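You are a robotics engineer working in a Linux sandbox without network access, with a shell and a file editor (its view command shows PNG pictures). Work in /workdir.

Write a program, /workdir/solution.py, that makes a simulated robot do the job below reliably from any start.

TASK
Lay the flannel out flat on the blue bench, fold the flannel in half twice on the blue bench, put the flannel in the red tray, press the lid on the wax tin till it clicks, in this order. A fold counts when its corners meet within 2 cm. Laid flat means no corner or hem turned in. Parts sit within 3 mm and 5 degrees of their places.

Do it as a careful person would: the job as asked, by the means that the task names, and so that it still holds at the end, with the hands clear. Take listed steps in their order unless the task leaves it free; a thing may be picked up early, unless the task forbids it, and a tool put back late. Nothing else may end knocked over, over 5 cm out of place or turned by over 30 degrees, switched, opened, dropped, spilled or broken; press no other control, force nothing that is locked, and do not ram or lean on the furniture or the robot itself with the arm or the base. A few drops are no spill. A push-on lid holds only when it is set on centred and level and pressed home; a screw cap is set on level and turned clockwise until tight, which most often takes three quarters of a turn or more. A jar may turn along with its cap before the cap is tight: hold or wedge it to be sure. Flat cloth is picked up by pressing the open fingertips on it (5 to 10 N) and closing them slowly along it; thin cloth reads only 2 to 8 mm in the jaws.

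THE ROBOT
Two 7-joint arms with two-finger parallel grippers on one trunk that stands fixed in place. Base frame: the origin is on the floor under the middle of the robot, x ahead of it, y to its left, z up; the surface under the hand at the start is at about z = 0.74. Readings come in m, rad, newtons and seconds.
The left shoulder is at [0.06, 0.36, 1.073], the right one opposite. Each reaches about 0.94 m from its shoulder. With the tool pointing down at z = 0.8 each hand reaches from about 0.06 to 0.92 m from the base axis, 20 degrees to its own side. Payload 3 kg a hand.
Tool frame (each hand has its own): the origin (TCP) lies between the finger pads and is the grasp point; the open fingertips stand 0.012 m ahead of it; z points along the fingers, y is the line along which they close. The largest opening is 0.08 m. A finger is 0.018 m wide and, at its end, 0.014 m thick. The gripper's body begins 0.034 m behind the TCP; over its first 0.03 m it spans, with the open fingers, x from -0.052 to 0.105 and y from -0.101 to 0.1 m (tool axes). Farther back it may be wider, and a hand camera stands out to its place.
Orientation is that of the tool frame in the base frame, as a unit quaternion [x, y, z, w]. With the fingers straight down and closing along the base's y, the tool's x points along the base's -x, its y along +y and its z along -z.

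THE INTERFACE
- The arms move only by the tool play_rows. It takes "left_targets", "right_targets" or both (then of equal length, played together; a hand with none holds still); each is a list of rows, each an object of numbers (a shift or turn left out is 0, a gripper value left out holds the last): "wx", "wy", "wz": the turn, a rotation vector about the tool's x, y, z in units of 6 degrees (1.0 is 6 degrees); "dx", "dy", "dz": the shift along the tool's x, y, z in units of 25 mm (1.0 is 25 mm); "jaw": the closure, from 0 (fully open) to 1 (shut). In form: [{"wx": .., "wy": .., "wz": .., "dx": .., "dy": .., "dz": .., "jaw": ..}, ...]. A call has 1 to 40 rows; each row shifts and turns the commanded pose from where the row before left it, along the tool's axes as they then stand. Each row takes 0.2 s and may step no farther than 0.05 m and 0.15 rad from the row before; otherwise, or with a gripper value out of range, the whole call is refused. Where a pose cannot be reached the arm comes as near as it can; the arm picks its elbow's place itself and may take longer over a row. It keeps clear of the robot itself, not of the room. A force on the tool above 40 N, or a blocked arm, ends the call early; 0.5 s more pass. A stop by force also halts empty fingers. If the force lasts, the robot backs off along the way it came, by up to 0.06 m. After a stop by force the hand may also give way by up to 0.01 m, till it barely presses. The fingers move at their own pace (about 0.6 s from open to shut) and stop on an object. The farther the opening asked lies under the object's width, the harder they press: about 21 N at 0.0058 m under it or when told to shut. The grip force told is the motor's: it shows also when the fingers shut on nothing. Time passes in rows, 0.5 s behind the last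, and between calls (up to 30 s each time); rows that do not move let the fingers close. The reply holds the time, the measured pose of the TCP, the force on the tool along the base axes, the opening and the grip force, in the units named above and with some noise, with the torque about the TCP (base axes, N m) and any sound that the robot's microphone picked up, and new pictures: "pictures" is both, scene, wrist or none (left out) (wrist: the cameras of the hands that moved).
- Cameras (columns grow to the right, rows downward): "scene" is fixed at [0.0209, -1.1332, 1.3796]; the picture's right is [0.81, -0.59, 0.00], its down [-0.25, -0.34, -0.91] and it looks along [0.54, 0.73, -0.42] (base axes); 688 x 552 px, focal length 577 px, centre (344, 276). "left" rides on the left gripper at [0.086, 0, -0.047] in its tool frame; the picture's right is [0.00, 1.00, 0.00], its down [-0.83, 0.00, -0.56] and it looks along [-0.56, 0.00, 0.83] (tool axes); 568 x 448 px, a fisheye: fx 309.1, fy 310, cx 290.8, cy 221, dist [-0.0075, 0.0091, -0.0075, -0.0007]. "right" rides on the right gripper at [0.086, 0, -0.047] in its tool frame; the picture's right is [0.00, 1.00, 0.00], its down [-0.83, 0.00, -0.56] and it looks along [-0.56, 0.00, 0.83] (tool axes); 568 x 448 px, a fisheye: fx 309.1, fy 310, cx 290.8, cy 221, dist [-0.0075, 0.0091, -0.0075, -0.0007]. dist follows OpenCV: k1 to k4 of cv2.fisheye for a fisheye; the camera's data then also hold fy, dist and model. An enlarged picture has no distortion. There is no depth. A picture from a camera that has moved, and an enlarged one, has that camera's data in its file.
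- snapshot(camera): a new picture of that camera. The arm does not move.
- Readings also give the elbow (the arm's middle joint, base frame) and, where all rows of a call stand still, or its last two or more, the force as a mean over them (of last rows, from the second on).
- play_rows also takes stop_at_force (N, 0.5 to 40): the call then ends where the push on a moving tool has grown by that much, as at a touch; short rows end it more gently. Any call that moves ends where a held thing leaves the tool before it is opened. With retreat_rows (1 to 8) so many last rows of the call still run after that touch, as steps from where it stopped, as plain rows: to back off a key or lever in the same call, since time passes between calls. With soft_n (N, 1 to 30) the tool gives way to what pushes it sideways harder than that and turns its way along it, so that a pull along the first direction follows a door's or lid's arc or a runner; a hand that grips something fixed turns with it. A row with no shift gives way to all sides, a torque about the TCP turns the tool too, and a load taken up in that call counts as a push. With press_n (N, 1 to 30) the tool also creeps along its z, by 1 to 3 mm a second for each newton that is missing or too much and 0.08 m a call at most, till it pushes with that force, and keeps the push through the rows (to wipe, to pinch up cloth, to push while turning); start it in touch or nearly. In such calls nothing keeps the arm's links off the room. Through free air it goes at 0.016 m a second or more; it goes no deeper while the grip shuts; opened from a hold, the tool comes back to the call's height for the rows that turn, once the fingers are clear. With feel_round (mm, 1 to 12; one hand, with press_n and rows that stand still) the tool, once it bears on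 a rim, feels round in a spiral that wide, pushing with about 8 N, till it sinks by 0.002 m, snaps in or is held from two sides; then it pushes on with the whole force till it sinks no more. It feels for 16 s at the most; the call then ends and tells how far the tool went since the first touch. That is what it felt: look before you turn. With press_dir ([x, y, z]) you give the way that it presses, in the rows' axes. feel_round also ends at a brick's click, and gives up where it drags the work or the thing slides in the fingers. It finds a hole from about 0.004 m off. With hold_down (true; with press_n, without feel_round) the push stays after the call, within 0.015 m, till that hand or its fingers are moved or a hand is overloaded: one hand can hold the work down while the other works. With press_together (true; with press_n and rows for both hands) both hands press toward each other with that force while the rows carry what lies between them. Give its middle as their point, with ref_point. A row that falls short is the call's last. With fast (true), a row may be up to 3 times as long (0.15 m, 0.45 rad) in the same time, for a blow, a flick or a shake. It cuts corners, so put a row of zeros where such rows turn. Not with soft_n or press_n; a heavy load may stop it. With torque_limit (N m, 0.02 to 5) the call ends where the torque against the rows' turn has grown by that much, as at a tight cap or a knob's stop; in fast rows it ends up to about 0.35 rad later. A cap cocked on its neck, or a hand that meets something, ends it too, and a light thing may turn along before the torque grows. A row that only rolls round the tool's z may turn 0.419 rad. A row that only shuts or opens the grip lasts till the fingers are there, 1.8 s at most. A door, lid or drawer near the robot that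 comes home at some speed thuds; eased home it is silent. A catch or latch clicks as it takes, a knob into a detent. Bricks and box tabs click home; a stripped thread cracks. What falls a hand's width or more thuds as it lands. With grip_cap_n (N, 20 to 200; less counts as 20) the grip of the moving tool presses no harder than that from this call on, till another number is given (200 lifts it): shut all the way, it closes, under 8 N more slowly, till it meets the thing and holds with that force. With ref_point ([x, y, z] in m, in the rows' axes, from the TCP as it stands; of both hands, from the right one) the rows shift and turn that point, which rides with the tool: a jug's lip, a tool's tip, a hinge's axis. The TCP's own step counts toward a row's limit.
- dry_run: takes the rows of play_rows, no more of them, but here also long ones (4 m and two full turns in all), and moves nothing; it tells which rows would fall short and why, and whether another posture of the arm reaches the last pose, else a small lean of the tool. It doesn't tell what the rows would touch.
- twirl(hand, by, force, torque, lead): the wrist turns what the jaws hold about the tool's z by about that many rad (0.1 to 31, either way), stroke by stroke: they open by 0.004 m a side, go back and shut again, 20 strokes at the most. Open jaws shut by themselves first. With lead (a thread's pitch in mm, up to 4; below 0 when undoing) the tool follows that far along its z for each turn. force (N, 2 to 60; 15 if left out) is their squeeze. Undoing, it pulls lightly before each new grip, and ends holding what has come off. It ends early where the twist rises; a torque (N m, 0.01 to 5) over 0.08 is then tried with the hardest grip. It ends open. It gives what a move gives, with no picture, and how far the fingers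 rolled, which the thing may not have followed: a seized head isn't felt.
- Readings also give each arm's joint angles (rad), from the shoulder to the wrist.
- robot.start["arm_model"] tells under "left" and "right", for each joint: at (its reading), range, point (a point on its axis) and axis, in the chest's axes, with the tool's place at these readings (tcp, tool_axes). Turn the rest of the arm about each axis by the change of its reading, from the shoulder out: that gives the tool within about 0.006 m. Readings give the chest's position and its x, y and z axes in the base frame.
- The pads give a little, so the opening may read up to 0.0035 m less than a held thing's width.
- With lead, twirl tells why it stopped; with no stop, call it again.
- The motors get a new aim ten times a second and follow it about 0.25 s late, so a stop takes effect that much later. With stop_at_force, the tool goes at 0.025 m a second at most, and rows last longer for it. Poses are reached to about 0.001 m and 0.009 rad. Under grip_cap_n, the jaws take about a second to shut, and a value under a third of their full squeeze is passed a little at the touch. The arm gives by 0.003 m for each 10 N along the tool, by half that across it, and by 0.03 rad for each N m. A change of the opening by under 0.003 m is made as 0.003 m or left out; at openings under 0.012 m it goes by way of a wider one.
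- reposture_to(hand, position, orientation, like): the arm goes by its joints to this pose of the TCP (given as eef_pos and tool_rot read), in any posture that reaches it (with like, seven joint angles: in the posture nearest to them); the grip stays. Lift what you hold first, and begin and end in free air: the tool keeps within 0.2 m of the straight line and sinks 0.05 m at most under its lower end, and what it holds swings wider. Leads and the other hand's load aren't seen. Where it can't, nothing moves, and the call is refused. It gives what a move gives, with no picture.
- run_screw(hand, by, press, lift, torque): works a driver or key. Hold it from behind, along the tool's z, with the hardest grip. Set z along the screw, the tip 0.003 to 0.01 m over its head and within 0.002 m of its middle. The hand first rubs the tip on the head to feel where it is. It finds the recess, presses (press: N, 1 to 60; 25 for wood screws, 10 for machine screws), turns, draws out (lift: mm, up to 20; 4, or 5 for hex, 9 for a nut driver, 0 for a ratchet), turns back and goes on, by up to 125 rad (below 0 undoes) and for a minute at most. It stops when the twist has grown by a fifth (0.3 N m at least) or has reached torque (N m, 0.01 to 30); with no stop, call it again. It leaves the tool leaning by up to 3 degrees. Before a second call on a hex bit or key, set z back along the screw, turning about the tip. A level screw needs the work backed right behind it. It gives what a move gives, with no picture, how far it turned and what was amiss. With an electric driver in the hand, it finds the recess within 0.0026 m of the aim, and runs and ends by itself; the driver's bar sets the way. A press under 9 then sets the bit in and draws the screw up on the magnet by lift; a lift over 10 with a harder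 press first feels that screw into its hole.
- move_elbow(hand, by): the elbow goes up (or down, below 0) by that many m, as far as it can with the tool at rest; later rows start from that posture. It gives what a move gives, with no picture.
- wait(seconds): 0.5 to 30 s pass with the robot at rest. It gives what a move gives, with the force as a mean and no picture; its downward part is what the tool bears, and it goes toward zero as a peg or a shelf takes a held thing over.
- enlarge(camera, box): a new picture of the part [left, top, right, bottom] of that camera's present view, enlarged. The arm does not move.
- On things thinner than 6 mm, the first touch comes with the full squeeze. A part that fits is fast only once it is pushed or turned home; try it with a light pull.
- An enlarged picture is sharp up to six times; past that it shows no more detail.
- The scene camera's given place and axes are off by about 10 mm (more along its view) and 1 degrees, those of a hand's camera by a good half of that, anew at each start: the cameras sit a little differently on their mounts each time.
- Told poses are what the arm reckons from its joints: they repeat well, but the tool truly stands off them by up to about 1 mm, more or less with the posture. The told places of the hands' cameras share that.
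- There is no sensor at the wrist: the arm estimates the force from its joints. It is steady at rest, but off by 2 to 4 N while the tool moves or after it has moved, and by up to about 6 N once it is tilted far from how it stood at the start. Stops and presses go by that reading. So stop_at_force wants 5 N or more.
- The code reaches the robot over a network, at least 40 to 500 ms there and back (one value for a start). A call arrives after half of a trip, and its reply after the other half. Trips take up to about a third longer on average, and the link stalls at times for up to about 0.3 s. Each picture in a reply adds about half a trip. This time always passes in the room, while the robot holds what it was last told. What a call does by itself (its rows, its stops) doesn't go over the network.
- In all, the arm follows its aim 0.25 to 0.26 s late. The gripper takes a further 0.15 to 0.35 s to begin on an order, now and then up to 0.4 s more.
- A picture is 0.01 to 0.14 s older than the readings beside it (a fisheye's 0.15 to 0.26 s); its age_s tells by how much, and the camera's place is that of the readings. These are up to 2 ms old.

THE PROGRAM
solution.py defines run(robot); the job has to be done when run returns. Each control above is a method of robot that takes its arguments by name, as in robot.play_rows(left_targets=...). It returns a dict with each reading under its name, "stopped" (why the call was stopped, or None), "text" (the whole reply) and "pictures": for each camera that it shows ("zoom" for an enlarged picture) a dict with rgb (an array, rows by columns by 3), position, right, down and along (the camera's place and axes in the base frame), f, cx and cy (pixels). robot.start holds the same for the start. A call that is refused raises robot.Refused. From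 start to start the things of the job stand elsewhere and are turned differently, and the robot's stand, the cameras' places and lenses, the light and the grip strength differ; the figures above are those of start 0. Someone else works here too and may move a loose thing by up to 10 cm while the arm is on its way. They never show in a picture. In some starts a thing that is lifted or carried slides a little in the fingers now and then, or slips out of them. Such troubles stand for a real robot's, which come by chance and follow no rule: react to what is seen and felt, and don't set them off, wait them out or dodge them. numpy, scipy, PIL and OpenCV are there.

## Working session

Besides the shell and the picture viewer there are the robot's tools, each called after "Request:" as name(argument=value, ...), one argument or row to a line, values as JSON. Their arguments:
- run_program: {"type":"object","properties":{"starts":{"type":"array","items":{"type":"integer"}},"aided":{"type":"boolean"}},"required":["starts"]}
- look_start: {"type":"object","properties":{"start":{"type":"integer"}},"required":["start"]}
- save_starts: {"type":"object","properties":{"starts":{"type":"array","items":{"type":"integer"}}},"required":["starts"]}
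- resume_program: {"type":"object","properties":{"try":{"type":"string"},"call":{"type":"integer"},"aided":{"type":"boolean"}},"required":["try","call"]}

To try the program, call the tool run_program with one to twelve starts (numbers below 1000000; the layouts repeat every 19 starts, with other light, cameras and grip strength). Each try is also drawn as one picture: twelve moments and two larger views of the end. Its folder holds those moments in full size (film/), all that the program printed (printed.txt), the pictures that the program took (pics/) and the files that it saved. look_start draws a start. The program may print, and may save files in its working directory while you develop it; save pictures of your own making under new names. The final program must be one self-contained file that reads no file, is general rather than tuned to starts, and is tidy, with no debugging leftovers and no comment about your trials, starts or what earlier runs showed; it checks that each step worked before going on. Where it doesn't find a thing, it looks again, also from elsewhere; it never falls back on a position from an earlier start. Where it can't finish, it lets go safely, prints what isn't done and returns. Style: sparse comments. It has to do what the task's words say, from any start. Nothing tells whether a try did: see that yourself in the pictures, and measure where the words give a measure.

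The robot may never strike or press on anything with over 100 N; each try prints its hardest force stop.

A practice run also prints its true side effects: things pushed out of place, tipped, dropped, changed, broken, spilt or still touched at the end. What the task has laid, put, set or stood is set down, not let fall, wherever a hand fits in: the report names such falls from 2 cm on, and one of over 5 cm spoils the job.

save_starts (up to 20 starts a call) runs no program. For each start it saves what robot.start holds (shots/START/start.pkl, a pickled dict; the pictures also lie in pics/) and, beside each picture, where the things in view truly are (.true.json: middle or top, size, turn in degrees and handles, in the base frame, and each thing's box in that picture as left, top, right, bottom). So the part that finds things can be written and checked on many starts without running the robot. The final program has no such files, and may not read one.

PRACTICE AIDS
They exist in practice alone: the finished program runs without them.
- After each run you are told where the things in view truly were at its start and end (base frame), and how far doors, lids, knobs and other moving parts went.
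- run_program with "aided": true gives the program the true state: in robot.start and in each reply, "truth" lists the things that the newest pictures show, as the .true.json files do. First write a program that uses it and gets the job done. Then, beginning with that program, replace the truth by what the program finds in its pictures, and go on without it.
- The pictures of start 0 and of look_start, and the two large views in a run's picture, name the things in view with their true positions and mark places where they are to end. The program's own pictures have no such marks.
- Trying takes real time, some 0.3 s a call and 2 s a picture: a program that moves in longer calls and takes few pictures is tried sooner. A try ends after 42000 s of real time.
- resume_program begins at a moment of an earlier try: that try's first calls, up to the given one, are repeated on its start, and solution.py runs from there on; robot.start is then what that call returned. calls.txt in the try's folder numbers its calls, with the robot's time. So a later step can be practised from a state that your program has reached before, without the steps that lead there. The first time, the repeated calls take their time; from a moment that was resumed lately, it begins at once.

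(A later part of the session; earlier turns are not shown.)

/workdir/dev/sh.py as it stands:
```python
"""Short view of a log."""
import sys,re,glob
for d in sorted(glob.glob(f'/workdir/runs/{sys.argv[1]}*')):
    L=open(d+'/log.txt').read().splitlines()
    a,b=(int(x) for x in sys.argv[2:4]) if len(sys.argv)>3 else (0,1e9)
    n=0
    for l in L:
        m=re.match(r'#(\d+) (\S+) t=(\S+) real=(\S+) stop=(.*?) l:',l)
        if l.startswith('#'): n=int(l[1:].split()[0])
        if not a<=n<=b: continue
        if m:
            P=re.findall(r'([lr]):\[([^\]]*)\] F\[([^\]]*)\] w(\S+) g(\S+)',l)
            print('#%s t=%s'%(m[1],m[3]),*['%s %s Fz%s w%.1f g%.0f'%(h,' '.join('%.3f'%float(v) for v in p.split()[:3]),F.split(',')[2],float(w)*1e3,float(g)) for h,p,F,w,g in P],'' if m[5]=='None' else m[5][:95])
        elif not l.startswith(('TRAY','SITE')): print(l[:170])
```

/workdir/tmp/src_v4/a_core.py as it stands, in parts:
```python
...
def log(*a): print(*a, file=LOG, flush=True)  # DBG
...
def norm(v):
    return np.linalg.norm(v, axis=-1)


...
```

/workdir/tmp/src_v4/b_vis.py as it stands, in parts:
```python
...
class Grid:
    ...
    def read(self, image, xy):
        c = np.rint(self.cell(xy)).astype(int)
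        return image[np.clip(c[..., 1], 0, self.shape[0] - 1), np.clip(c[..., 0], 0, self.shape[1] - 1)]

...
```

View /workdir/tmp/m.png

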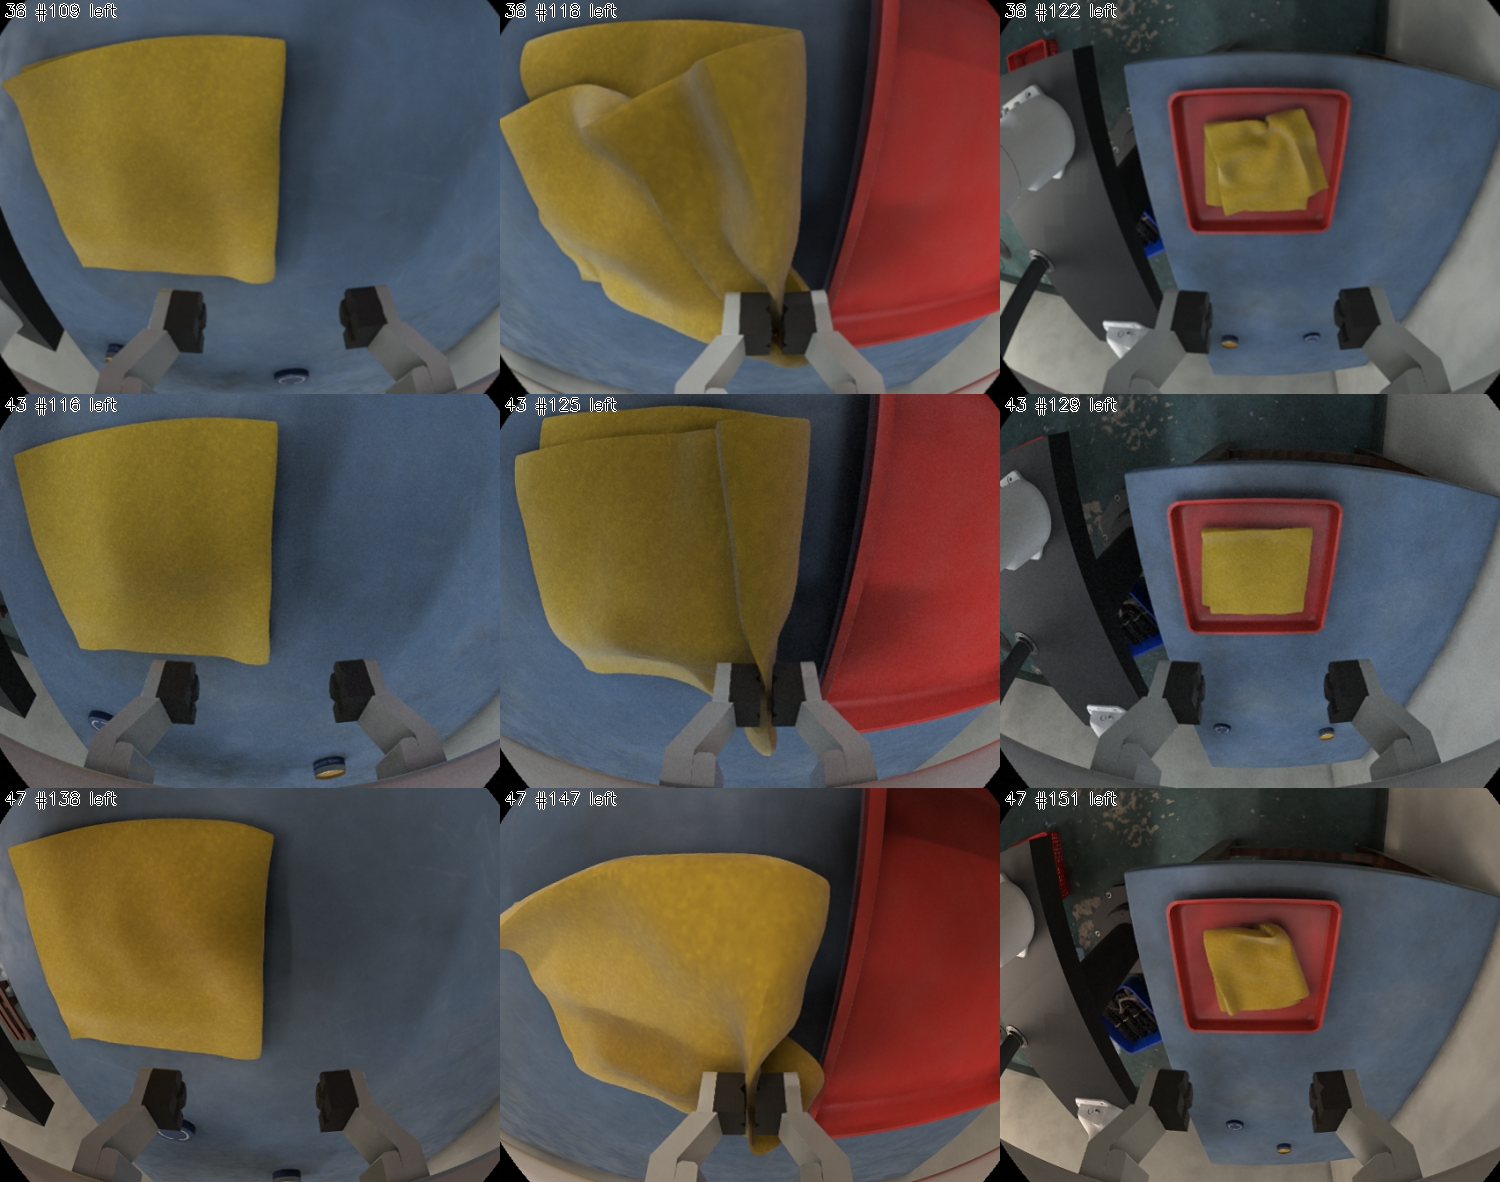

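```bash
cd /workdir; cat > dev/f2.py <<'E'
"""Second folds: offsets of the top layer before, widths, results."""
import sys,re,glob,numpy as np
H=lambda a:np.array([np.cos(np.radians(a)),np.sin(np.radians(a))])
for d in sorted(glob.glob(f'/workdir/runs/{sys.argv[1]}*')):
    L=open(d+'/log.txt').read().splitlines(); true=None
    for i,l in enumerate(L):
        if 'TRUE' in l: true=np.array(eval(re.search(r'\[\[.*\]\]',l).group(0)))
        if l.startswith('SHAPE'): shape=l
        if l.startswith(('HOLD fold 1','HOLD stow')):
            q=np.array(eval(re.search(r'\[\[.*\]\]',shape).group(0)))
            out=[]; t2=None; call=None
            for m in L[i+1:]:
                if m.startswith('#') and call is None: call=m.split()[0]
                if m.startswith('STAGE'): out.append('->'+m.split()[1]); break
                if 'TRUE' in m: t2=np.array(eval(re.search(r'\[\[.*\]\]',m).group(0)))
                if m.startswith('MISHAP'): out.append(m[7:32])
                w=re.findall(r' w(0\.\d+|0) g',m)
                if len(w)==2:
                    w='%.1f/%.1f'%tuple(float(x)*1e3 for x in w)
                    if max(map(float,w.split('/')))<12 and (not out or out[-1]!=w) and len(out)<4: out.append(w)
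            gap=lambda t:np.linalg.norm(t[:,None]-t,axis=2).max()*1e3
            if l.startswith('HOLD fold'):
                u=q[1]-q[0]; u/=np.linalg.norm(u); v=np.array([-u[1],u[0]]); mid=q.mean(0)
                v*=np.sign((true[:,:2].mean(0)-mid)@v); pre=[]
                for s in (-1,1):
                    c=true[np.sign((true[:,:2]-mid)@u)==s]; c=c[np.argsort(c[:,2])]
                    pre.append('(%d,%d z%d)'%((c[1]-c[0])[:2]@u*1e3*s,(c[1]-c[0])[:2]@v*1e3,(c[1,2]-.74)*1e3) if len(c)==2 else '?')
            else: pre=['stow from %.0f'%gap(true)]
            print(d.split('/')[-1][:3]+'_'+d.split('start')[1],call,*pre,shape[12:43],*out,'gap %.0f'%gap(t2) if t2 is not None else '')
E
python3 dev/f2.py 035; python3 dev/sh.py 035_start52 106 122 | cut -c1-150
```

```text
035_38 #84 (2,8 z5) (0,4 z3) [ 0.0038 -0.0034  0.0032 -0.002 4.4/9.9 4.4/10.1 4.4/9.9 4.4/4.8 ->2 gap 12
035_38 #109 stow from 12 [ 0.0038 -0.0007  0.0023  0.005 ->-1 gap 64
035_38 #250 (-4,6 z3) (14,10 z12) [ 0.0056 -0.0052  0.0012 -0.002 3.7/10.1 3.7/2.4 the lower layer has staye 3.7/2.4 gap 273
035_40 #196 (1,5 z3) (-4,2 z16) [ 0.0058 -0.0036  0.0065 -0.004 3.2/9.4 3.2/2.2 the lower layer has staye 3.2/2.2 ->-1 gap 320
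035_42 #167 (-2,6 z10) (-2,6 z1) [ 0.002  -0.003  -0.0005 -0.003 4.6/10.4 4.7/10.4 4.7/1.7 4.6/0.8 a hand has lost the flann ->-1 gap 312
035_43 #90 (1,7 z4) (-9,6 z9) [ 0.0061 -0.0075  0.0027 -0.001 4.5/10.2 4.5/4.5 4.3/4.5 4.3/4.3 ->2 gap 11
035_43 #116 stow from 11 [ 0.0043 -0.0025  0.003   0.001 ->-1 gap 21
035_44 #100 (-3,8 z6) (-1,1 z17) [ 0.0035 -0.0061  0.0007 -0.004 2.2/10.1 2.2/3.8 2.2/4.0 2.2/3.8 ->-1 gap 33
035_45 #195 (16,20 z8) (3,-5 z3) [ 0.0046 -0.0047  0.0019 -0.005 3.6/10.4 3.6/4.4 an arm fell short 3.6/4.4 gap 176
035_47 #112 (48,56 z7) (4,4 z3) [ 0.0057 -0.0064  0.0005 -0.006 3.2/10.4 3.2/4.7 3.2/5.0 3.2/4.7 ->2 gap 14
035_47 #138 stow from 14 [ 0.0085 -0.0029 -0.0009  0.002 ->-1 gap 86
035_47 #220 (-5,-26 z2) (5,4 z10) [ 0.0096 -0.0068  0.0013  0.002 2.5/10.1 2.5/0.0 a hand has lost the flann 2.5/0.0 ->-1 gap 327
035_52 #108 (2,-21 z14) (-10,1 z3) [ 0.0048  0.0012  0.0014 -0.003 2.7/10.2 2.7/10.3 2.7/2.1 the lower layer has staye ->-1 gap 312
035_55 #142 (-9,-4 z14) (-18,-20 z1) [ 0.0046 -0.0012  0.0028 -0.005 4.3/10.9 4.3/10.1 4.3/10.0 4.3/4.8 an arm fell short gap 88
#106 t=232.7 l 0.619 -0.001 1.079 Fz -0.6 w45.4 g0 r 0.621 -0.300 1.079 Fz 0.1 w45.1 g0 
    TRUE [[0.758, -0.264, 0.743], [0.457, -0.126, 0.754], [0.452, -0.147, 0.742], [0.768, -0.266, 0.741]] 0.52 0.758
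SHAPE 1 off [ 0.0048  0.0012  0.0014 -0.0039] stray 0.0043 blunt 0.0054 skew 0.0025 area 0.503 [[0.45, -0.148], [0.763, -0.266], [0.82, -0.11], [0.508
STAGE 1 call 106 area 0.50
#107 dry 22 every row is in reach
STATE 7 call 107 area 0.50 [(93, 1.7, 0.18, (158, 328)), (110, 1.4, 0.43, False), (91, 1.3, 0.11, (157, 331)), (100, 0.5, 0.31, (329, 160)), (154, 0.0
HOLD fold 1 [ 0.6353 -0.1304] -20.697383196433748 to [ 0.61  -0.114] 0
#108 t=235.8 l 0.660 -0.064 0.840 Fz -0.4 w45.4 g0 r 0.611 -0.195 0.840 Fz 0.4 w45.1 g0 
    TRUE [[0.758, -0.264, 0.743], [0.457, -0.126, 0.754], [0.452, -0.147, 0.742], [0.768, -0.266, 0.741]] 0.52 0.758
#109 t=237.9 l 0.660 -0.064 0.766 Fz -0.4 w45.4 g0 r 0.611 -0.195 0.841 Fz 0.5 w45.1 g0 
#110 t=239.1 l 0.660 -0.065 0.755 Fz 1.2 w45.4 g0 r 0.611 -0.195 0.841 Fz 0.5 w45.1 g0 
#111 t=240.3 l 0.660 -0.066 0.754 Fz 5.9 w45.3 g0 r 0.611 -0.195 0.841 Fz 0.5 w45.1 g0 
#112 t=243.9 l 0.660 -0.066 0.754 Fz 5.4 w10.9 g18 r 0.611 -0.195 0.841 Fz 0.5 w45.1 g0 
#113 t=245.3 l 0.659 -0.064 0.774 Fz -0.1 w2.7 g19 r 0.611 -0.195 0.841 Fz 0.5 w45.1 g0 
#114 t=246.3 l 0.660 -0.065 0.794 Fz -1.0 w2.7 g19 r 0.611 -0.196 0.769 Fz 0.4 w45.1 g0 
#115 t=247.1 l 0.660 -0.065 0.808 Fz -0.2 w2.7 g19 r 0.611 -0.196 0.769 Fz 0.0 w45.1 g0 
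#116 t=250.5 l 0.660 -0.065 0.809 Fz 0.0 w2.7 g19 r 0.611 -0.196 0.769 Fz 0.1 w10.2 g0 
#117 t=251.8 l 0.659 -0.066 0.767 Fz -0.1 w2.7 g20 r 0.610 -0.196 0.765 Fz 0.1 w10.2 g0 
#118 t=253.0 l 0.661 -0.066 0.765 Fz 3.6 w2.7 g19 r 0.611 -0.196 0.761 Fz 0.5 w10.2 g0 stopped in row 3 (left hand): the force on the tool changed by 
#119 t=254.2 l 0.660 -0.065 0.766 Fz 2.8 w2.7 g18 r 0.611 -0.196 0.756 Fz 2.5 w10.3 g0 
#120 t=255.4 l 0.660 -0.065 0.766 Fz 2.8 w2.7 g19 r 0.611 -0.196 0.755 Fz 5.5 w10.3 g0 
#121 t=256.7 l 0.660 -0.065 0.766 Fz 2.7 w2.7 g20 r 0.611 -0.196 0.755 Fz 6.0 w10.3 g1 
#122 t=258.6 l 0.660 -0.065 0.766 Fz 2.8 w2.7 g19 r 0.611 -0.195 0.754 Fz 4.8 w2.1 g22 
```

```bash
cd /workdir; grep -n "HOLD fold 1" -A32 runs/035_start55/log.txt | tail -18 | sed 's/real=[0-9.]* //' | cut -c1-420; grep "HOLD fold 1" runs/035_start{55,45,38}/log.txt;  grep -n "fell short" -B3 runs/035_start45/log.txt | cut -c1-420; grep -n "STAGE 1" -A14 runs/035_start56/log.txt | head -16| cut -c1-300;  grep -n "STAGE 1" -A8 runs/035_start40/log.txt | head -9| cut -c1-300
```

```text
253-#155 play_rows t=333.0 stop=None l:[   0.5165    0.0332    0.7567 -110.2038    0.    ] F[-0.5, 0.3, 2.3] w0.0043 g19.4 r:[ 0.4689 -0.0967  0.755  69.3831  0.029 ] F[-0.7, 0.2, 6.6] w0.0048 g18.8
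254-#156 play_rows t=334.0 stop=None l:[   0.517     0.0335    0.8125 -110.6821   -0.1593] F[0.0, 0.8, -0.1] w0.0043 g19.9 r:[ 0.4684 -0.0974  0.8136 69.8905  0.1312] F[-0.5, -0.3, 0.6] w0.0047 g18.5
255-LAYERS left 0.0043 0.0047 0.0026
256-#157 play_rows t=335.6 stop=None l:[   0.517     0.0314    0.9648 -110.6821   -0.1593] F[-0.5, 0.1, 1.0] w0.0043 g19.8 r:[ 0.4697 -0.0958  0.964  69.637  -0.0368] F[1.4, 0.4, 1.6] w0.0047 g18.7
257-#158 play_rows t=339.0 stop=None l:[  0.2007   0.0212   0.9627 -83.8387   0.2297] F[0.2, 0.7, 0.6] w0.0043 g19.6 r:[ 0.2156 -0.1139  0.9644 95.8383 -0.247 ] F[1.0, 0.2, 2.7] w0.0047 g18.4
258-#159 play_rows t=339.8 stop=None l:[  0.2008   0.0212   0.9627 -83.8387   0.2297] F[0.1, 0.7, 0.6] w0.0043 g20.0 r:[ 0.2156 -0.1138  0.9643 95.8383 -0.247 ] F[0.9, 0.2, 2.7] w0.0047 g18.5 [-1.1  0.6  2.2  2.7 -0.7  0.9  0.2] [ 0.4 -0.8  0.7  3.   0.6  1.  -1.1]
259-    TRUE [[0.209, -0.13, 0.819], [0.19, -0.126, 0.832], [0.218, -0.133, 0.82], [0.205, -0.111, 0.828]] 0.07 0.985
260-#160 play_rows t=343.4 stop=None l:[  0.2358   0.0268   0.7799 -83.8377   0.1793] F[-0.8, 1.4, 1.1] w0.0043 g19.4 r:[ 0.2371 -0.1123  0.7852 96.3237  0.    ] F[0.5, -0.8, 0.7] w0.0047 g18.1
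261-    TEXT right hand out of reach, approached as far as the arm can: row 12 (row 12: the arm would meet the other arm; short by 0.014 m and 0.0 rad)
262-MISHAP an arm fell short
263-#161 play_rows t=345.3 stop=None l:[  0.2356   0.0265   0.7665 -83.8374  -0.2645] F[0.7, 1.1, 0.6] w0.0043 g19.4 r:[ 0.2378 -0.1127  0.7656 96.3237  0.    ] F[0.0, 0.4, 2.9] w0.0047 g18.8
264-#162 play_rows t=346.7 stop=None l:[  0.2356   0.0266   0.7665 -83.8374  -0.2645] F[0.6, 1.1, 0.4] w0.0443 g0.1 r:[ 0.2377 -0.1127  0.7656 96.3237  0.    ] F[-0.1, 0.4, 3.0] w0.0447 g0.1
265-#163 play_rows t=348.1 stop=None l:[  0.2356   0.0274   0.8397 -83.8381   0.0087] F[0.4, 0.8, -0.4] w0.0443 g0.1 r:[ 0.237  -0.1129  0.8088 96.1621  0.1706] F[0.5, -0.7, 3.1] w0.0447 g0.1 [-0.2  0.1  1.2  2.8 -0.3  0.3 -0.2] [-0.9 -0.1  2.   3.   0.6  0.2 -1.1]
266-    TRUE [[0.236, -0.036, 0.047], [0.193, -0.105, 0.057], [0.256, -0.08, 0.001], [0.249, -0.046, 0.028]] 0.19 0.089
267-    TEXT right hand out of reach, approached as far as the arm can: row 2 (row 2: the arm can't take that pose from this posture; short by 0.031 m and 0.0 rad)
268-#164 play_rows t=349.3 stop=None l:[  0.2673   0.0515   0.8698 -83.9234  -0.0086] F[0.5, 0.9, 1.1] w0.0443 g0.0 r:[ 0.2368 -0.1128  0.8089 96.1623  0.3324] F[0.9, -0.9, 2.9] w0.0447 g0.0
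269-#165 play_rows t=350.7 stop=None l:[  0.2674   0.0517   0.8696 -83.9236   0.068 ] F[0.4, 0.7, 0.9] w0.0443 g0.0 r:[ 0.265  -0.141   0.839  96.1623 -0.3324] F[-0.4, -1.4, 1.0] w0.0447 g0.1
270-#166 play_rows t=353.3 stop=None l:[  0.4928   0.1199   1.0796 -89.8379   0.0007] F[-0.1, 1.8, -0.8] w0.0443 g0.0 r:[ 0.4935 -0.1817  1.0805 89.6759  0.0808] F[-0.2, 0.9, 1.4] w0.0447 g0.0 [-0.3 -0.2  0.7  2.2  0.2  1.1 -1.2] [-0.5 -0.4  0.8  2.3  0.3  1.1 -1.4]
runs/035_start55/log.txt:HOLD fold 1 [ 0.493 -0.032] -20.38616936088232 to [ 0.47  -0.018] 6
runs/035_start45/log.txt:HOLD fold 1 [ 0.5409 -0.0832] -19.585100573159735 to [ 0.518 -0.108] -6
runs/035_start38/log.txt:HOLD fold 1 [ 0.4953 -0.0314] -20.136622578330616 to [ 0.468 -0.012] 6
runs/035_start38/log.txt:HOLD fold 1 [ 0.4942 -0.0334] -20.867557406883634 to [ 0.468 -0.048] -6
351-    TRUE [[0.232, -0.15, 0.801], [0.256, -0.137, 0.804], [0.266, -0.152, 0.801], [0.263, -0.153, 0.805]] 0.07 0.968
352-#214 play_rows t=444.6 real=51.3 stop=None l:[  0.2795  -0.0156   0.7857 -96.1618  -0.0174] F[-0.5, -0.8, 0.5] w0.0036 g22.2 r:[ 0.2631 -0.1503  0.7879 83.9983 -1.0648] F[0.4, 0.8, 3.1] w0.0044 g22.2
353-    TEXT right hand out of reach, approached as far as the arm can: row 11 (row 11: the arm would meet the other arm; short by 0.004 m and 0.0 rad)
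354:MISHAP an arm fell short
190:STAGE 1 call 112 area 0.51
191-SITE -0.744 [ 0.462 -0.018] 0 1 0.139 room 0.051 0.104 spare 0.218 0.126 gap 0.006 0.006
192-#113 dry 23 left hand would fall short: row 20 (row 20: the arm would meet the other arm; short by 0.012 m and 0.0 rad; another posture of the arm reaches the last pose)
193-#114 dry 23 left hand would fall short: row 20 (row 20: the arm would meet the other arm; short by 0.024 m and 0.0 rad; another posture of the arm reaches the last pose)
194-#115 dry 23 right hand would fall short: row 23 (row 23: the arm would meet the other arm; short by 0.029 m and 0.0 rad; another posture of the arm reaches the last pose)
195-#116 dry 12 every row is in reach
196-HOLD whole  (array([ 0.3741, -0.0294]), array([0.3426, 0.9395])) (array([ 0.6135, -0.1153]), array([0.3854, 0.9228])) 70.25569928545477 0.2543868794169794 [-90.2917  87.0761]
197-STATE 7 call 116 area 0.51 [(98, 1.1, 0.36, (159, 336)), (99, 1.2, 0.12, (334, 157)), (86, 1.2, 0.12, (156, 336)), (83, 2.2, 0.11, (336, 160))]
198-#117 play_rows t=244.2 real=8.2 stop=None l:[  0.3725  -0.0305   0.8398 -20.0359  -0.0199] F[-1.2, 0.2, 0.2] w0.0451 g0.0 r:[  0.6127  -0.1162   0.8381 157.4024  -0.0449] F[0.6, 0.4, 0.3] w0.0449 g0.0 [-1.2 -0.5  2.2  2.3  0.8  0.6  0. ] [-0.4  0.7  0.8  2.  -0.8  0.8 -1.9]
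199-    TRUE [[0.64, -0.155, 0.741], [0.326, -0.041, 0.741], [0.324, -0.041, 0.752], [0.632, -0.157, 0.755]] 0.51 0.756
200-#118 play_rows t=245.5 real=4.8 stop=None l:[  0.3739  -0.029    0.7661 -20.0359  -0.073 ] F[-1.2, 0.0, 2.0] w0.0451 g0.1 r:[  0.6133  -0.1151   0.7662 157.5147  -0.0447] F[-1.1, -0.9, 0.8] w0.0449 g0.0
201-#119 play_rows t=246.6 real=12.6 stop=None l:[  0.3735  -0.0295   0.7547 -20.1492  -0.0601] F[0.8, 0.1, 2.9] w0.0451 g0.1 r:[  0.6137  -0.115    0.7552 157.5149  -0.0677] F[-0.5, -1.4, 0.5] w0.0449 g0.5
202-#120 play_rows t=247.8 real=10.8 stop=None l:[  0.3736  -0.0294   0.7544 -20.0364  -0.0598] F[0.3, 0.7, 6.7] w0.0451 g0.0 r:[  0.6143  -0.1144   0.7548 157.4027  -0.2247] F[-2.1, -2.0, 6.4] w0.0451 g0.4
203-#121 play_rows t=251.1 real=27.5 stop=None l:[  0.374   -0.0294   0.7545 -20.1489   0.0527] F[-0.4, 0.8, 6.4] w0.0023 g23.6 r:[  0.6143  -0.1147   0.7549 157.2669   0.1802] F[-0.2, -1.6, 5.0] w0.0023 g24.6
204-#122 play_rows t=252.0 real=9.7 stop=None l:[  0.3742  -0.0289   0.7767 -20.1484  -0.4511] F[-0.1, -0.6, 0.6] w0.0023 g24.3 r:[  0.612   -0.1157   0.7761 157.2679  -0.1796] F[0.5, -1.4, -1.6] w0.0023 g23.9
--
259:STAGE 1 call 154 area 0.50
260-SITE -0.819 [ 0.512 -0.084] 0 1 0.137 room 0.051 0.12 spare 0.203 0.13 gap 0.006 0.006
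261-#155 dry 23 right hand would fall short: row 22 (row 22: the arm would meet the other arm; short by 0.025 m and 0.0 rad; another posture of the arm reaches the last pose)
262-#156 dry 23 right hand would fall short: row 20, 21, 22, 23 (row 20: joint 4 at its end (1 is at the shoulder); short by 0.011 m and 0.017 rad; another posture of the arm reaches the last pose)
263-#157 dry 23 right hand would fall short: row 22, 23 (row 22: the arm would meet the other arm; short by 0.025 m and 0.0 rad; another posture of the arm reaches the last pose)
264-#158 dry 12 every row is in reach
265-HOLD hem  (array([ 0.4177, -0.0819]), array([0.3406, 0.9402])) (array([ 0.6445, -0.168 ]), array([0.3502, 0.9367])) 69.20194821415103 0.24256406689069643 [-89.1136  90.3009]
266-STATE 10 call 158 area 0.50 [(95, 1.6, 0.1, (161, 332)), (111, 1.1, 0.2, False), (89, 1.0, 0.23, (153, 333)), (81, 2.2, 0.09, (332, 160))]
267-#159 play_rows t=333.7 real=9.3 stop=None l:[  0.4179  -0.083    0.8391 -19.8101   0.1129] F[1.0, -0.5, 0.4] w0.0454 g0.1 r:[  0.6433  -0.1683   0.84   159.6056   0.0925] F[-0.5, 0.3, -0.5] w0.0454 g0.1 [ 0.3  0.5  0.6  2.1 -0.5  0.6  0.9] [-0.4  0.7  0.8  1.9 -0.7  0.8 -2. ]
```

```bash
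cd /workdir; ls; ls src dev; wc -l src/*; cat src/a_core.py
```

```text
__pycache__
dev
mont.py
pics
runs
shots
solution.py
src
start0
tmp
dev:
ag.py
at.py
build.sh
cal.py
cal.sh
cl.py
col.py
cor.py
dm.py
ds.py
e1.py
e2.py
e3.py
e4.py
e5.py
ex.py
f2.py
fa.py
fake.py
fakebot.py
fb.py
fk.sh
fp.py
hold.py
hs.py
l1.py
lay.py
lg.sh
lib0.py
log.txt
m1.py
m2.py
p1.py
p2.py
pp.py
q1.py
r1.py
r2.py
r3.py
sh.py
show.py
sp.py
t1.py
t2.py
t3.py
t4.py
t5.py
t6.py
t7.py
t8.py
t9.py
tl.py
tr.py
tv.py
v1.py
vis.py
which.py
x1.py
x2.py
x3.py
x4.py
x5.py
x6.py
x7.py
xl.py
zc.py

src:
a_core.py
b_vis.py
c_find.py
d_plan.py
e_job.py
f_lid.py
g_run.py
  322 src/a_core.py
  164 src/b_vis.py
  217 src/c_find.py
  219 src/d_plan.py
  544 src/e_job.py
  146 src/f_lid.py
   18 src/g_run.py
 1630 total
"""Spread a flannel, fold it twice, put it in the tray and press the lid on the wax tin."""
from contextlib import suppress
from itertools import product

import cv2
import numpy as np
from scipy.ndimage import gaussian_filter1d, maximum_filter1d
from scipy.optimize import least_squares
from scipy.spatial.transform import Rotation
import time, pickle  # DBG
LOG = open('log.txt', 'a')  # DBG
def log(*a): print(*a, file=LOG, flush=True)  # DBG
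np.set_printoptions(precision=4, suppress=True, linewidth=200, legacy='1.25')  # DBG

HANDS = ('left', 'right')
SIDE = {'left': 1, 'right': -1}
SHOULDER = {'left': np.array([0.06, 0.36, 1.073]), 'right': np.array([0.06, -0.36, 1.073])}

BENCH, BENCH_DEPTH = 0.74, 0.675
TOUCH = BENCH + 0.014
CLOTH = 0.33
PINCH, GATHER = 0.045, 0.021
TRAY_RIM, TRAY_FLOOR, TRAY_SIZE = 0.03, 0.004, 0.245
TIN_HEIGHT, TIN_RADIUS = 0.027, 0.026
LID_HEIGHT, LID_RADIUS, LID_RING = 0.012, 0.028, 0.019


class GiveUp(Exception):
    pass


class Mishap(Exception):
    """A step went wrong; the robot has to let go and look again."""


# ---------------------------------------------------------------- geometry

def norm(v):
    return np.linalg.norm(v, axis=-1)


def unit(v):
    v = np.asarray(v, float)
    return v / (norm(v)[..., None] + 1e-12)


def cross(a, b):
    return a[..., 0] * b[..., 1] - a[..., 1] * b[..., 0]


def heading(degrees):
    a = np.radians(degrees)
    return np.stack([np.cos(a), np.sin(a)], -1)


def bearing(v):
    return np.degrees(np.arctan2(v[..., 1], v[..., 0]))


def wrap(angle, period=360.0):
    return (angle + period / 2) % period - period / 2


def fit_line(points):
    """Middle, direction (from first to last) and scatter of points."""
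    middle = points.mean(0)
    _, s, vt = np.linalg.svd(points - middle, full_matrices=False)
    return middle, vt[0] * np.sign(vt[0] @ (points[-1] - points[0])), s[1] / np.sqrt(len(points))


def meet(a, b):
    return a[0] + a[1] * cross(b[0] - a[0], b[1]) / (cross(a[1], b[1]) + 1e-9)


def to_segment(p, a, b):
    t = np.clip(((p - a) * (b - a)).sum(-1) / (((b - a) ** 2).sum(-1) + 1e-12), 0, 1)
    return norm(p - a - t[..., None] * (b - a))


# ---------------------------------------------------------------- arms

def pose(xy, z, yaw, lean=0.0):
    """Fingers down, or leaning ahead; at yaw 0 they close along y with the camera on the robot's side."""
    return np.array([xy[0], xy[1], z, yaw, lean], float)


def attitude(p):
    return Rotation.from_euler('YZY', [-p[4], p[3], 180], degrees=True)


def spare_reach(hand, xy, z, lean=0.0):
    """How much farther the wrist could go from the shoulder, or toward it."""
    pointing = np.array([np.sin(np.radians(lean)), 0, -np.cos(np.radians(lean))])
    v = np.concatenate([xy, np.full(xy.shape[:-1] + (1,), z)], -1) - 0.207 * pointing - SHOULDER[hand]
    along = v @ pointing
    stretch = np.hypot(norm(v - along[..., None] * pointing) - 0.088, along)
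    return np.minimum(0.715 - stretch, stretch - 0.195)


def easy_yaw(hand, xy):
    """The yaw in the middle of the wrist's range."""
    return bearing(xy - SHOULDER[hand][:2]) - 45 * SIDE[hand]


def yaw_ok(hand, p):
    return abs(p[3] - easy_yaw(hand, p[:2])) <= 145


def leaning(hand, p):
    """The pose, leaning as far as the arm needs to reach it; less is allowed near the bench."""
    leans = np.outer(np.arange(0, np.interp(p[2], [TOUCH + 0.01, TOUCH + 0.13], [1, 41]), 2), [1, -1]).ravel()
    return np.r_[p[:4], max(leans, key=lambda lean: min(spare_reach(hand, p[:2], p[2], lean), 0.015))]


def body_gap(a, b):
    """The gap between two grippers' bodies and cameras, seen from above."""
    def boxes(p):
        x, y = -heading(p[3]), heading(p[3] + 90)
        return [p[:2] + np.array([u * x + v * y for u in us for v in (-w, w)])
                for us, w in (((-0.052, 0.04), 0.102), ((0.0, 0.11), 0.04))]
    axes = heading(np.array([a[3], a[3] + 90, b[3], b[3] + 90])).T
    return min(np.maximum((p @ axes).min(0) - (q @ axes).max(0), (q @ axes).min(0) - (p @ axes).max(0)).max()
               for p in boxes(a) for q in boxes(b))


def arm_gap(left, right):
    """The least distance from one hand to the other arm, seen from above; below 0 where the arms cross."""
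    def beside(hand, shoulder, other):
        behind = ((other - hand) * unit(other - shoulder)).sum(-1)
        return to_segment(hand, shoulder, other) - 0.012 * np.clip(behind / 0.04, 0, 1)

    sl, sr = (SHOULDER[h][:2] for h in HANDS)
    gap = np.minimum(beside(left, sr, right), beside(right, sl, left))
    return np.where((cross(right - sr, left - sr) > 0) | (cross(left - sl, right - sl) < 0), gap, -gap)


class Pair:
    """Two hands as one frame: middle, turn (0: the left hand lies along +y), span and each hand's yaw in it."""

    def __init__(self, middle, turn, span, yaws):
        self.middle, self.turn, self.span, self.yaws = np.array(middle[:2], float), turn, span, np.array(yaws, float)

    @classmethod
    def of(cls, left, right):
        turn = wrap(bearing(left[:2] - right[:2]) - 90)
        return cls((left[:2] + right[:2]) / 2, turn, norm(left[:2] - right[:2]), [left[3] - turn, right[3] - turn])

    def but(self, **changes):
        return Pair(**{**vars(self), **changes})

    def slack(self):
        """How much cloth the two pinches draw from between the hands."""
        return GATHER * np.abs(np.cos(np.radians(self.yaws))).sum()

    def gap(self):
        return body_gap(*self.at(0).values())

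    def like(self, other):
        return all(norm(a[:2] - b[:2]) < 0.02 and abs(a[3] - b[3]) < 20 for a, b in zip(self.at(0).values(), other.at(0).values()))

    def toward(self, other, share):
        return Pair(**{k: v + (vars(other)[k] - v) * share for k, v in vars(self).items()})

    def at(self, z):
        return {h: pose(self.middle + SIDE[h] * self.span / 2 * heading(self.turn + 90), z, self.turn + yaw)
                for h, yaw in zip(HANDS, self.yaws)}

    def clear(self):
        left, right = self.at(0).values()
        return self.gap() > 0.01 and arm_gap(left[:2], right[:2]) > 0.128 and yaw_ok('left', left) and yaw_ok('right', right)

    def sweep(self, other, z, other_z):
        """Poses on the way to another pair."""
        turns = np.abs(other.turn - self.turn + np.r_[0, other.yaws - self.yaws])
        shifts = [norm(a[:3] - b[:3]) for a, b in zip(self.at(z).values(), other.at(other_z).values())]
        n = int(max(turns.max() / 8, max(shifts) / 0.043)) + 1
        return [self.toward(other, k / n).at(z + (other_z - z) * k / n) for k in range(1, n + 1)]


class Arms:
    def __init__(self, robot):
        self.robot = robot
        self.state = dict(robot.start)
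        self.clicked = False
        self.count = 0  # DBG

    def call(self, name, **arguments):
        t = time.time()  # DBG
        try:
            reply = getattr(self.robot, name)(**arguments)
        except self.robot.Refused as refusal:
            log('REFUSED', name, refusal)  # DBG
            raise Mishap(f'a move was refused ({refusal})') from None
        self.state.update(reply)
        self.clicked |= any(sound in reply['text'] for sound in ('heard: snap', 'heard: click'))
        self.count += 1  # DBG
        s = self.state  # DBG
        log(f"#{self.count} {name} t={s['t']} real={time.time() - t:.1f} stop={str(reply.get('stopped'))[:150]}", *[f"{h[0]}:{self.pose(h)} F{s[h + '_contact_force']} w{s[h + '_grip_width']} g{s[h + '_gripper_force']}" for h in HANDS], *[np.round(s[h + '_joint angles'], 1) for h in HANDS if reply['pictures'] or name == 'reposture_to'])  # DBG
        [log('    TRUE', o['own_corners'], o['lies_open'], o['top_z']) for o in reply.get('truth') or [] if o['name'] == 'flannel' and reply['pictures']]  # DBG
        [log('    TEXT', l[:300]) for l in reply['text'].splitlines() if any(w in l for w in ('sound', 'click', 'thud', 'heard', 'felt', 'short', 'slid'))]  # DBG
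        self.truth = {**getattr(self, 'truth', {}), **{o['name']: o for o in reply.get('truth') or []}}  # DBG
        return reply

    def place(self, hand):
        return np.array(self.state[hand + '_eef_pos'], float)

    def rotation(self, hand):
        return Rotation.from_quat(self.state[hand + '_tool_rot'])

    def width(self, hand):
        return self.state[hand + '_grip_width']

    def force(self, hand):
        return np.array(self.state[hand + '_contact_force'], float)

    def pose(self, hand):
        pointing = self.rotation(hand).apply([0, 0, 1])
        lean = np.degrees(np.arctan2(pointing[0], -pointing[2]))
        closing = (Rotation.from_euler('y', lean, degrees=True) * self.rotation(hand)).apply([0, 1, 0])
        easy = easy_yaw(hand, self.place(hand)[:2])
        return np.r_[self.place(hand), wrap(bearing(closing) - 90 - easy) + easy, lean]

    def pair(self):
        return Pair.of(*map(self.pose, HANDS))

    def height(self):
        return np.mean([self.place(h)[2] for h in HANDS])

    def rows(self, path, step=0.047, twist=8.3):
        """Rows for each hand along a list of {hand: pose}."""
        last = {h: self.pose(h) for h in path[0]}
        at = {h: (self.place(h), self.rotation(h)) for h in last}
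        rows = {h: [] for h in last}
        for goal in path:
            n = max(max(norm(goal[h][:3] - last[h][:3]) / step, norm(goal[h][3:] - last[h][3:]) / twist) for h in last)
            n = max(1, int(np.ceil(n)))
            for h in last:
                for k in range(1, n + 1):
                    p = last[h] + (goal[h] - last[h]) * k / n
                    back = at[h][1].inv()
                    shift = back.apply(p[:3] - at[h][0]) / 0.025
                    turn = (back * attitude(p)).as_rotvec(degrees=True) / 6
                    turn *= min(1, 1.03 * twist / 6 / (norm(turn) + 1e-9))
                    rows[h].append(dict(zip(('dx', 'dy', 'dz', 'wx', 'wy', 'wz'), map(float, (*shift, *turn)))))
                    at[h] = (p[:3], at[h][1] * Rotation.from_rotvec(turn * 6, degrees=True))
            last = goal
        return rows

    def play(self, rows, pictures=None, **options):
        n = len(next(iter(rows.values())))
        for first in range(0, n, 40):
            if pictures and first + 40 >= n:
                options['pictures'] = pictures
            reply = self.call('play_rows', **{h + '_targets': r[first:first + 40] for h, r in rows.items()}, **options)
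            if reply['stopped']:
                break
        return reply

    def move(self, *path, step=0.047, opening=None, rest=0, **options):
        """Goes along a list of {hand: pose}; the reply counts as stopped where the hands fell short."""
        rows = self.rows([{h: leaning(h, p) for h, p in goal.items()} for goal in path], step)
        for r in rows.values():
            r += [dict(dx=0.0) for _ in range(rest)]
            if opening is not None:
                r[0]['jaw'] = closure(opening)
        reply = self.play(rows, **options)
        if not reply['stopped'] and max(norm(self.place(h) - p[:3]) for h, p in path[-1].items()) > 0.015:
            reply = {**reply, 'stopped': 'an arm fell short'}
        return reply

    def can(self, *path):
        """Whether the arms would get along a path."""
        path = path[::-(len(path) // 36 + 1)][::-1]
        rows = self.rows([{h: leaning(h, p) for h, p in goal.items()} for goal in path], 1.0, 170)
        reply = self.robot.dry_run(**{h + '_targets': r for h, r in rows.items()})
        self.count += 1  # DBG
        log(f'#{self.count} dry', len(path), reply['text'][:230].replace('\n', ' | '))  # DBG
        return 'fall short' not in reply['text']

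    def elbows_out(self):
        """Turns the shoulders outward, which keeps the forearms apart; the hands stay where they are."""
        for hand in HANDS:
            angles = np.array(self.state[hand + '_joint angles'], float)
            turn = -SIDE[hand] * np.radians(bearing(self.place(hand) - SHOULDER[hand])) - 0.8 - angles[0]
            if abs(turn) > 0.3:
                with suppress(Mishap):
                    self.call('reposture_to', hand=hand, like=(angles + [turn, 0, -turn, 0, 0, 0, 0]).tolist(),
                              position=self.place(hand).tolist(), orientation=self.rotation(hand).as_quat().tolist())

    def part(self):
        """Moves the hands away from each other, one at a time, the one that reaches farther first."""
        for hand in sorted(HANDS, key=lambda h: -norm(self.place(h) - SHOULDER[h])):
            outward = heading(bearing(self.place(hand) - SHOULDER[hand]) + 100 * SIDE[hand])
            self.move({hand: self.pose(hand) + np.r_[0.04 * outward, 0.03, 0, 0]})

    def stay(self, hands, rows, **options):
        return self.play({h: [dict(dx=0.0)] * rows for h in hands}, **options)

    def jaws(self, hands, opening, **options):
        return self.play({h: [dict(jaw=closure(opening))] for h in hands}, **options)

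    def jaws_beside(self, hands, opening, side, step=0.005):
        """Opens or shuts the jaws while the finger on one side stays where it is."""
        n = int(max(abs(opening - self.width(h)) for h in hands) / step) + 1
        rows = {}
        for h in hands:
            shift = np.sign(self.rotation(h).apply([0, 1, 0])[:2] @ side) * (self.width(h) - max(opening, 0.004)) / 2
            openings = np.r_[np.linspace(self.width(h), opening, n + 1)[1:], opening]
            rows[h] = [dict(jaw=closure(o), dy=float(shift / n / 0.025 * (k > 0))) for k, o in enumerate(openings)]
        return self.play(rows, grip_cap_n=200)

    def slide(self, places, force):
        """Slides pressed fingertips to new places."""
        shifts = {h: np.r_[p[:2] - self.place(h)[:2], 0] for h, p in places.items()}
        n = int(max(map(norm, shifts.values())) / 0.005)
        if n:
            steps = {h: self.rotation(h).inv().apply(shift) / 0.025 / n for h, shift in shifts.items()}
            self.play({h: [dict(dx=float(d[0]), dy=float(d[1]))] * n for h, d in steps.items()}, press_n=force)


def closure(opening):
    return float(np.clip(1 - opening / 0.08, 0, 1))
```

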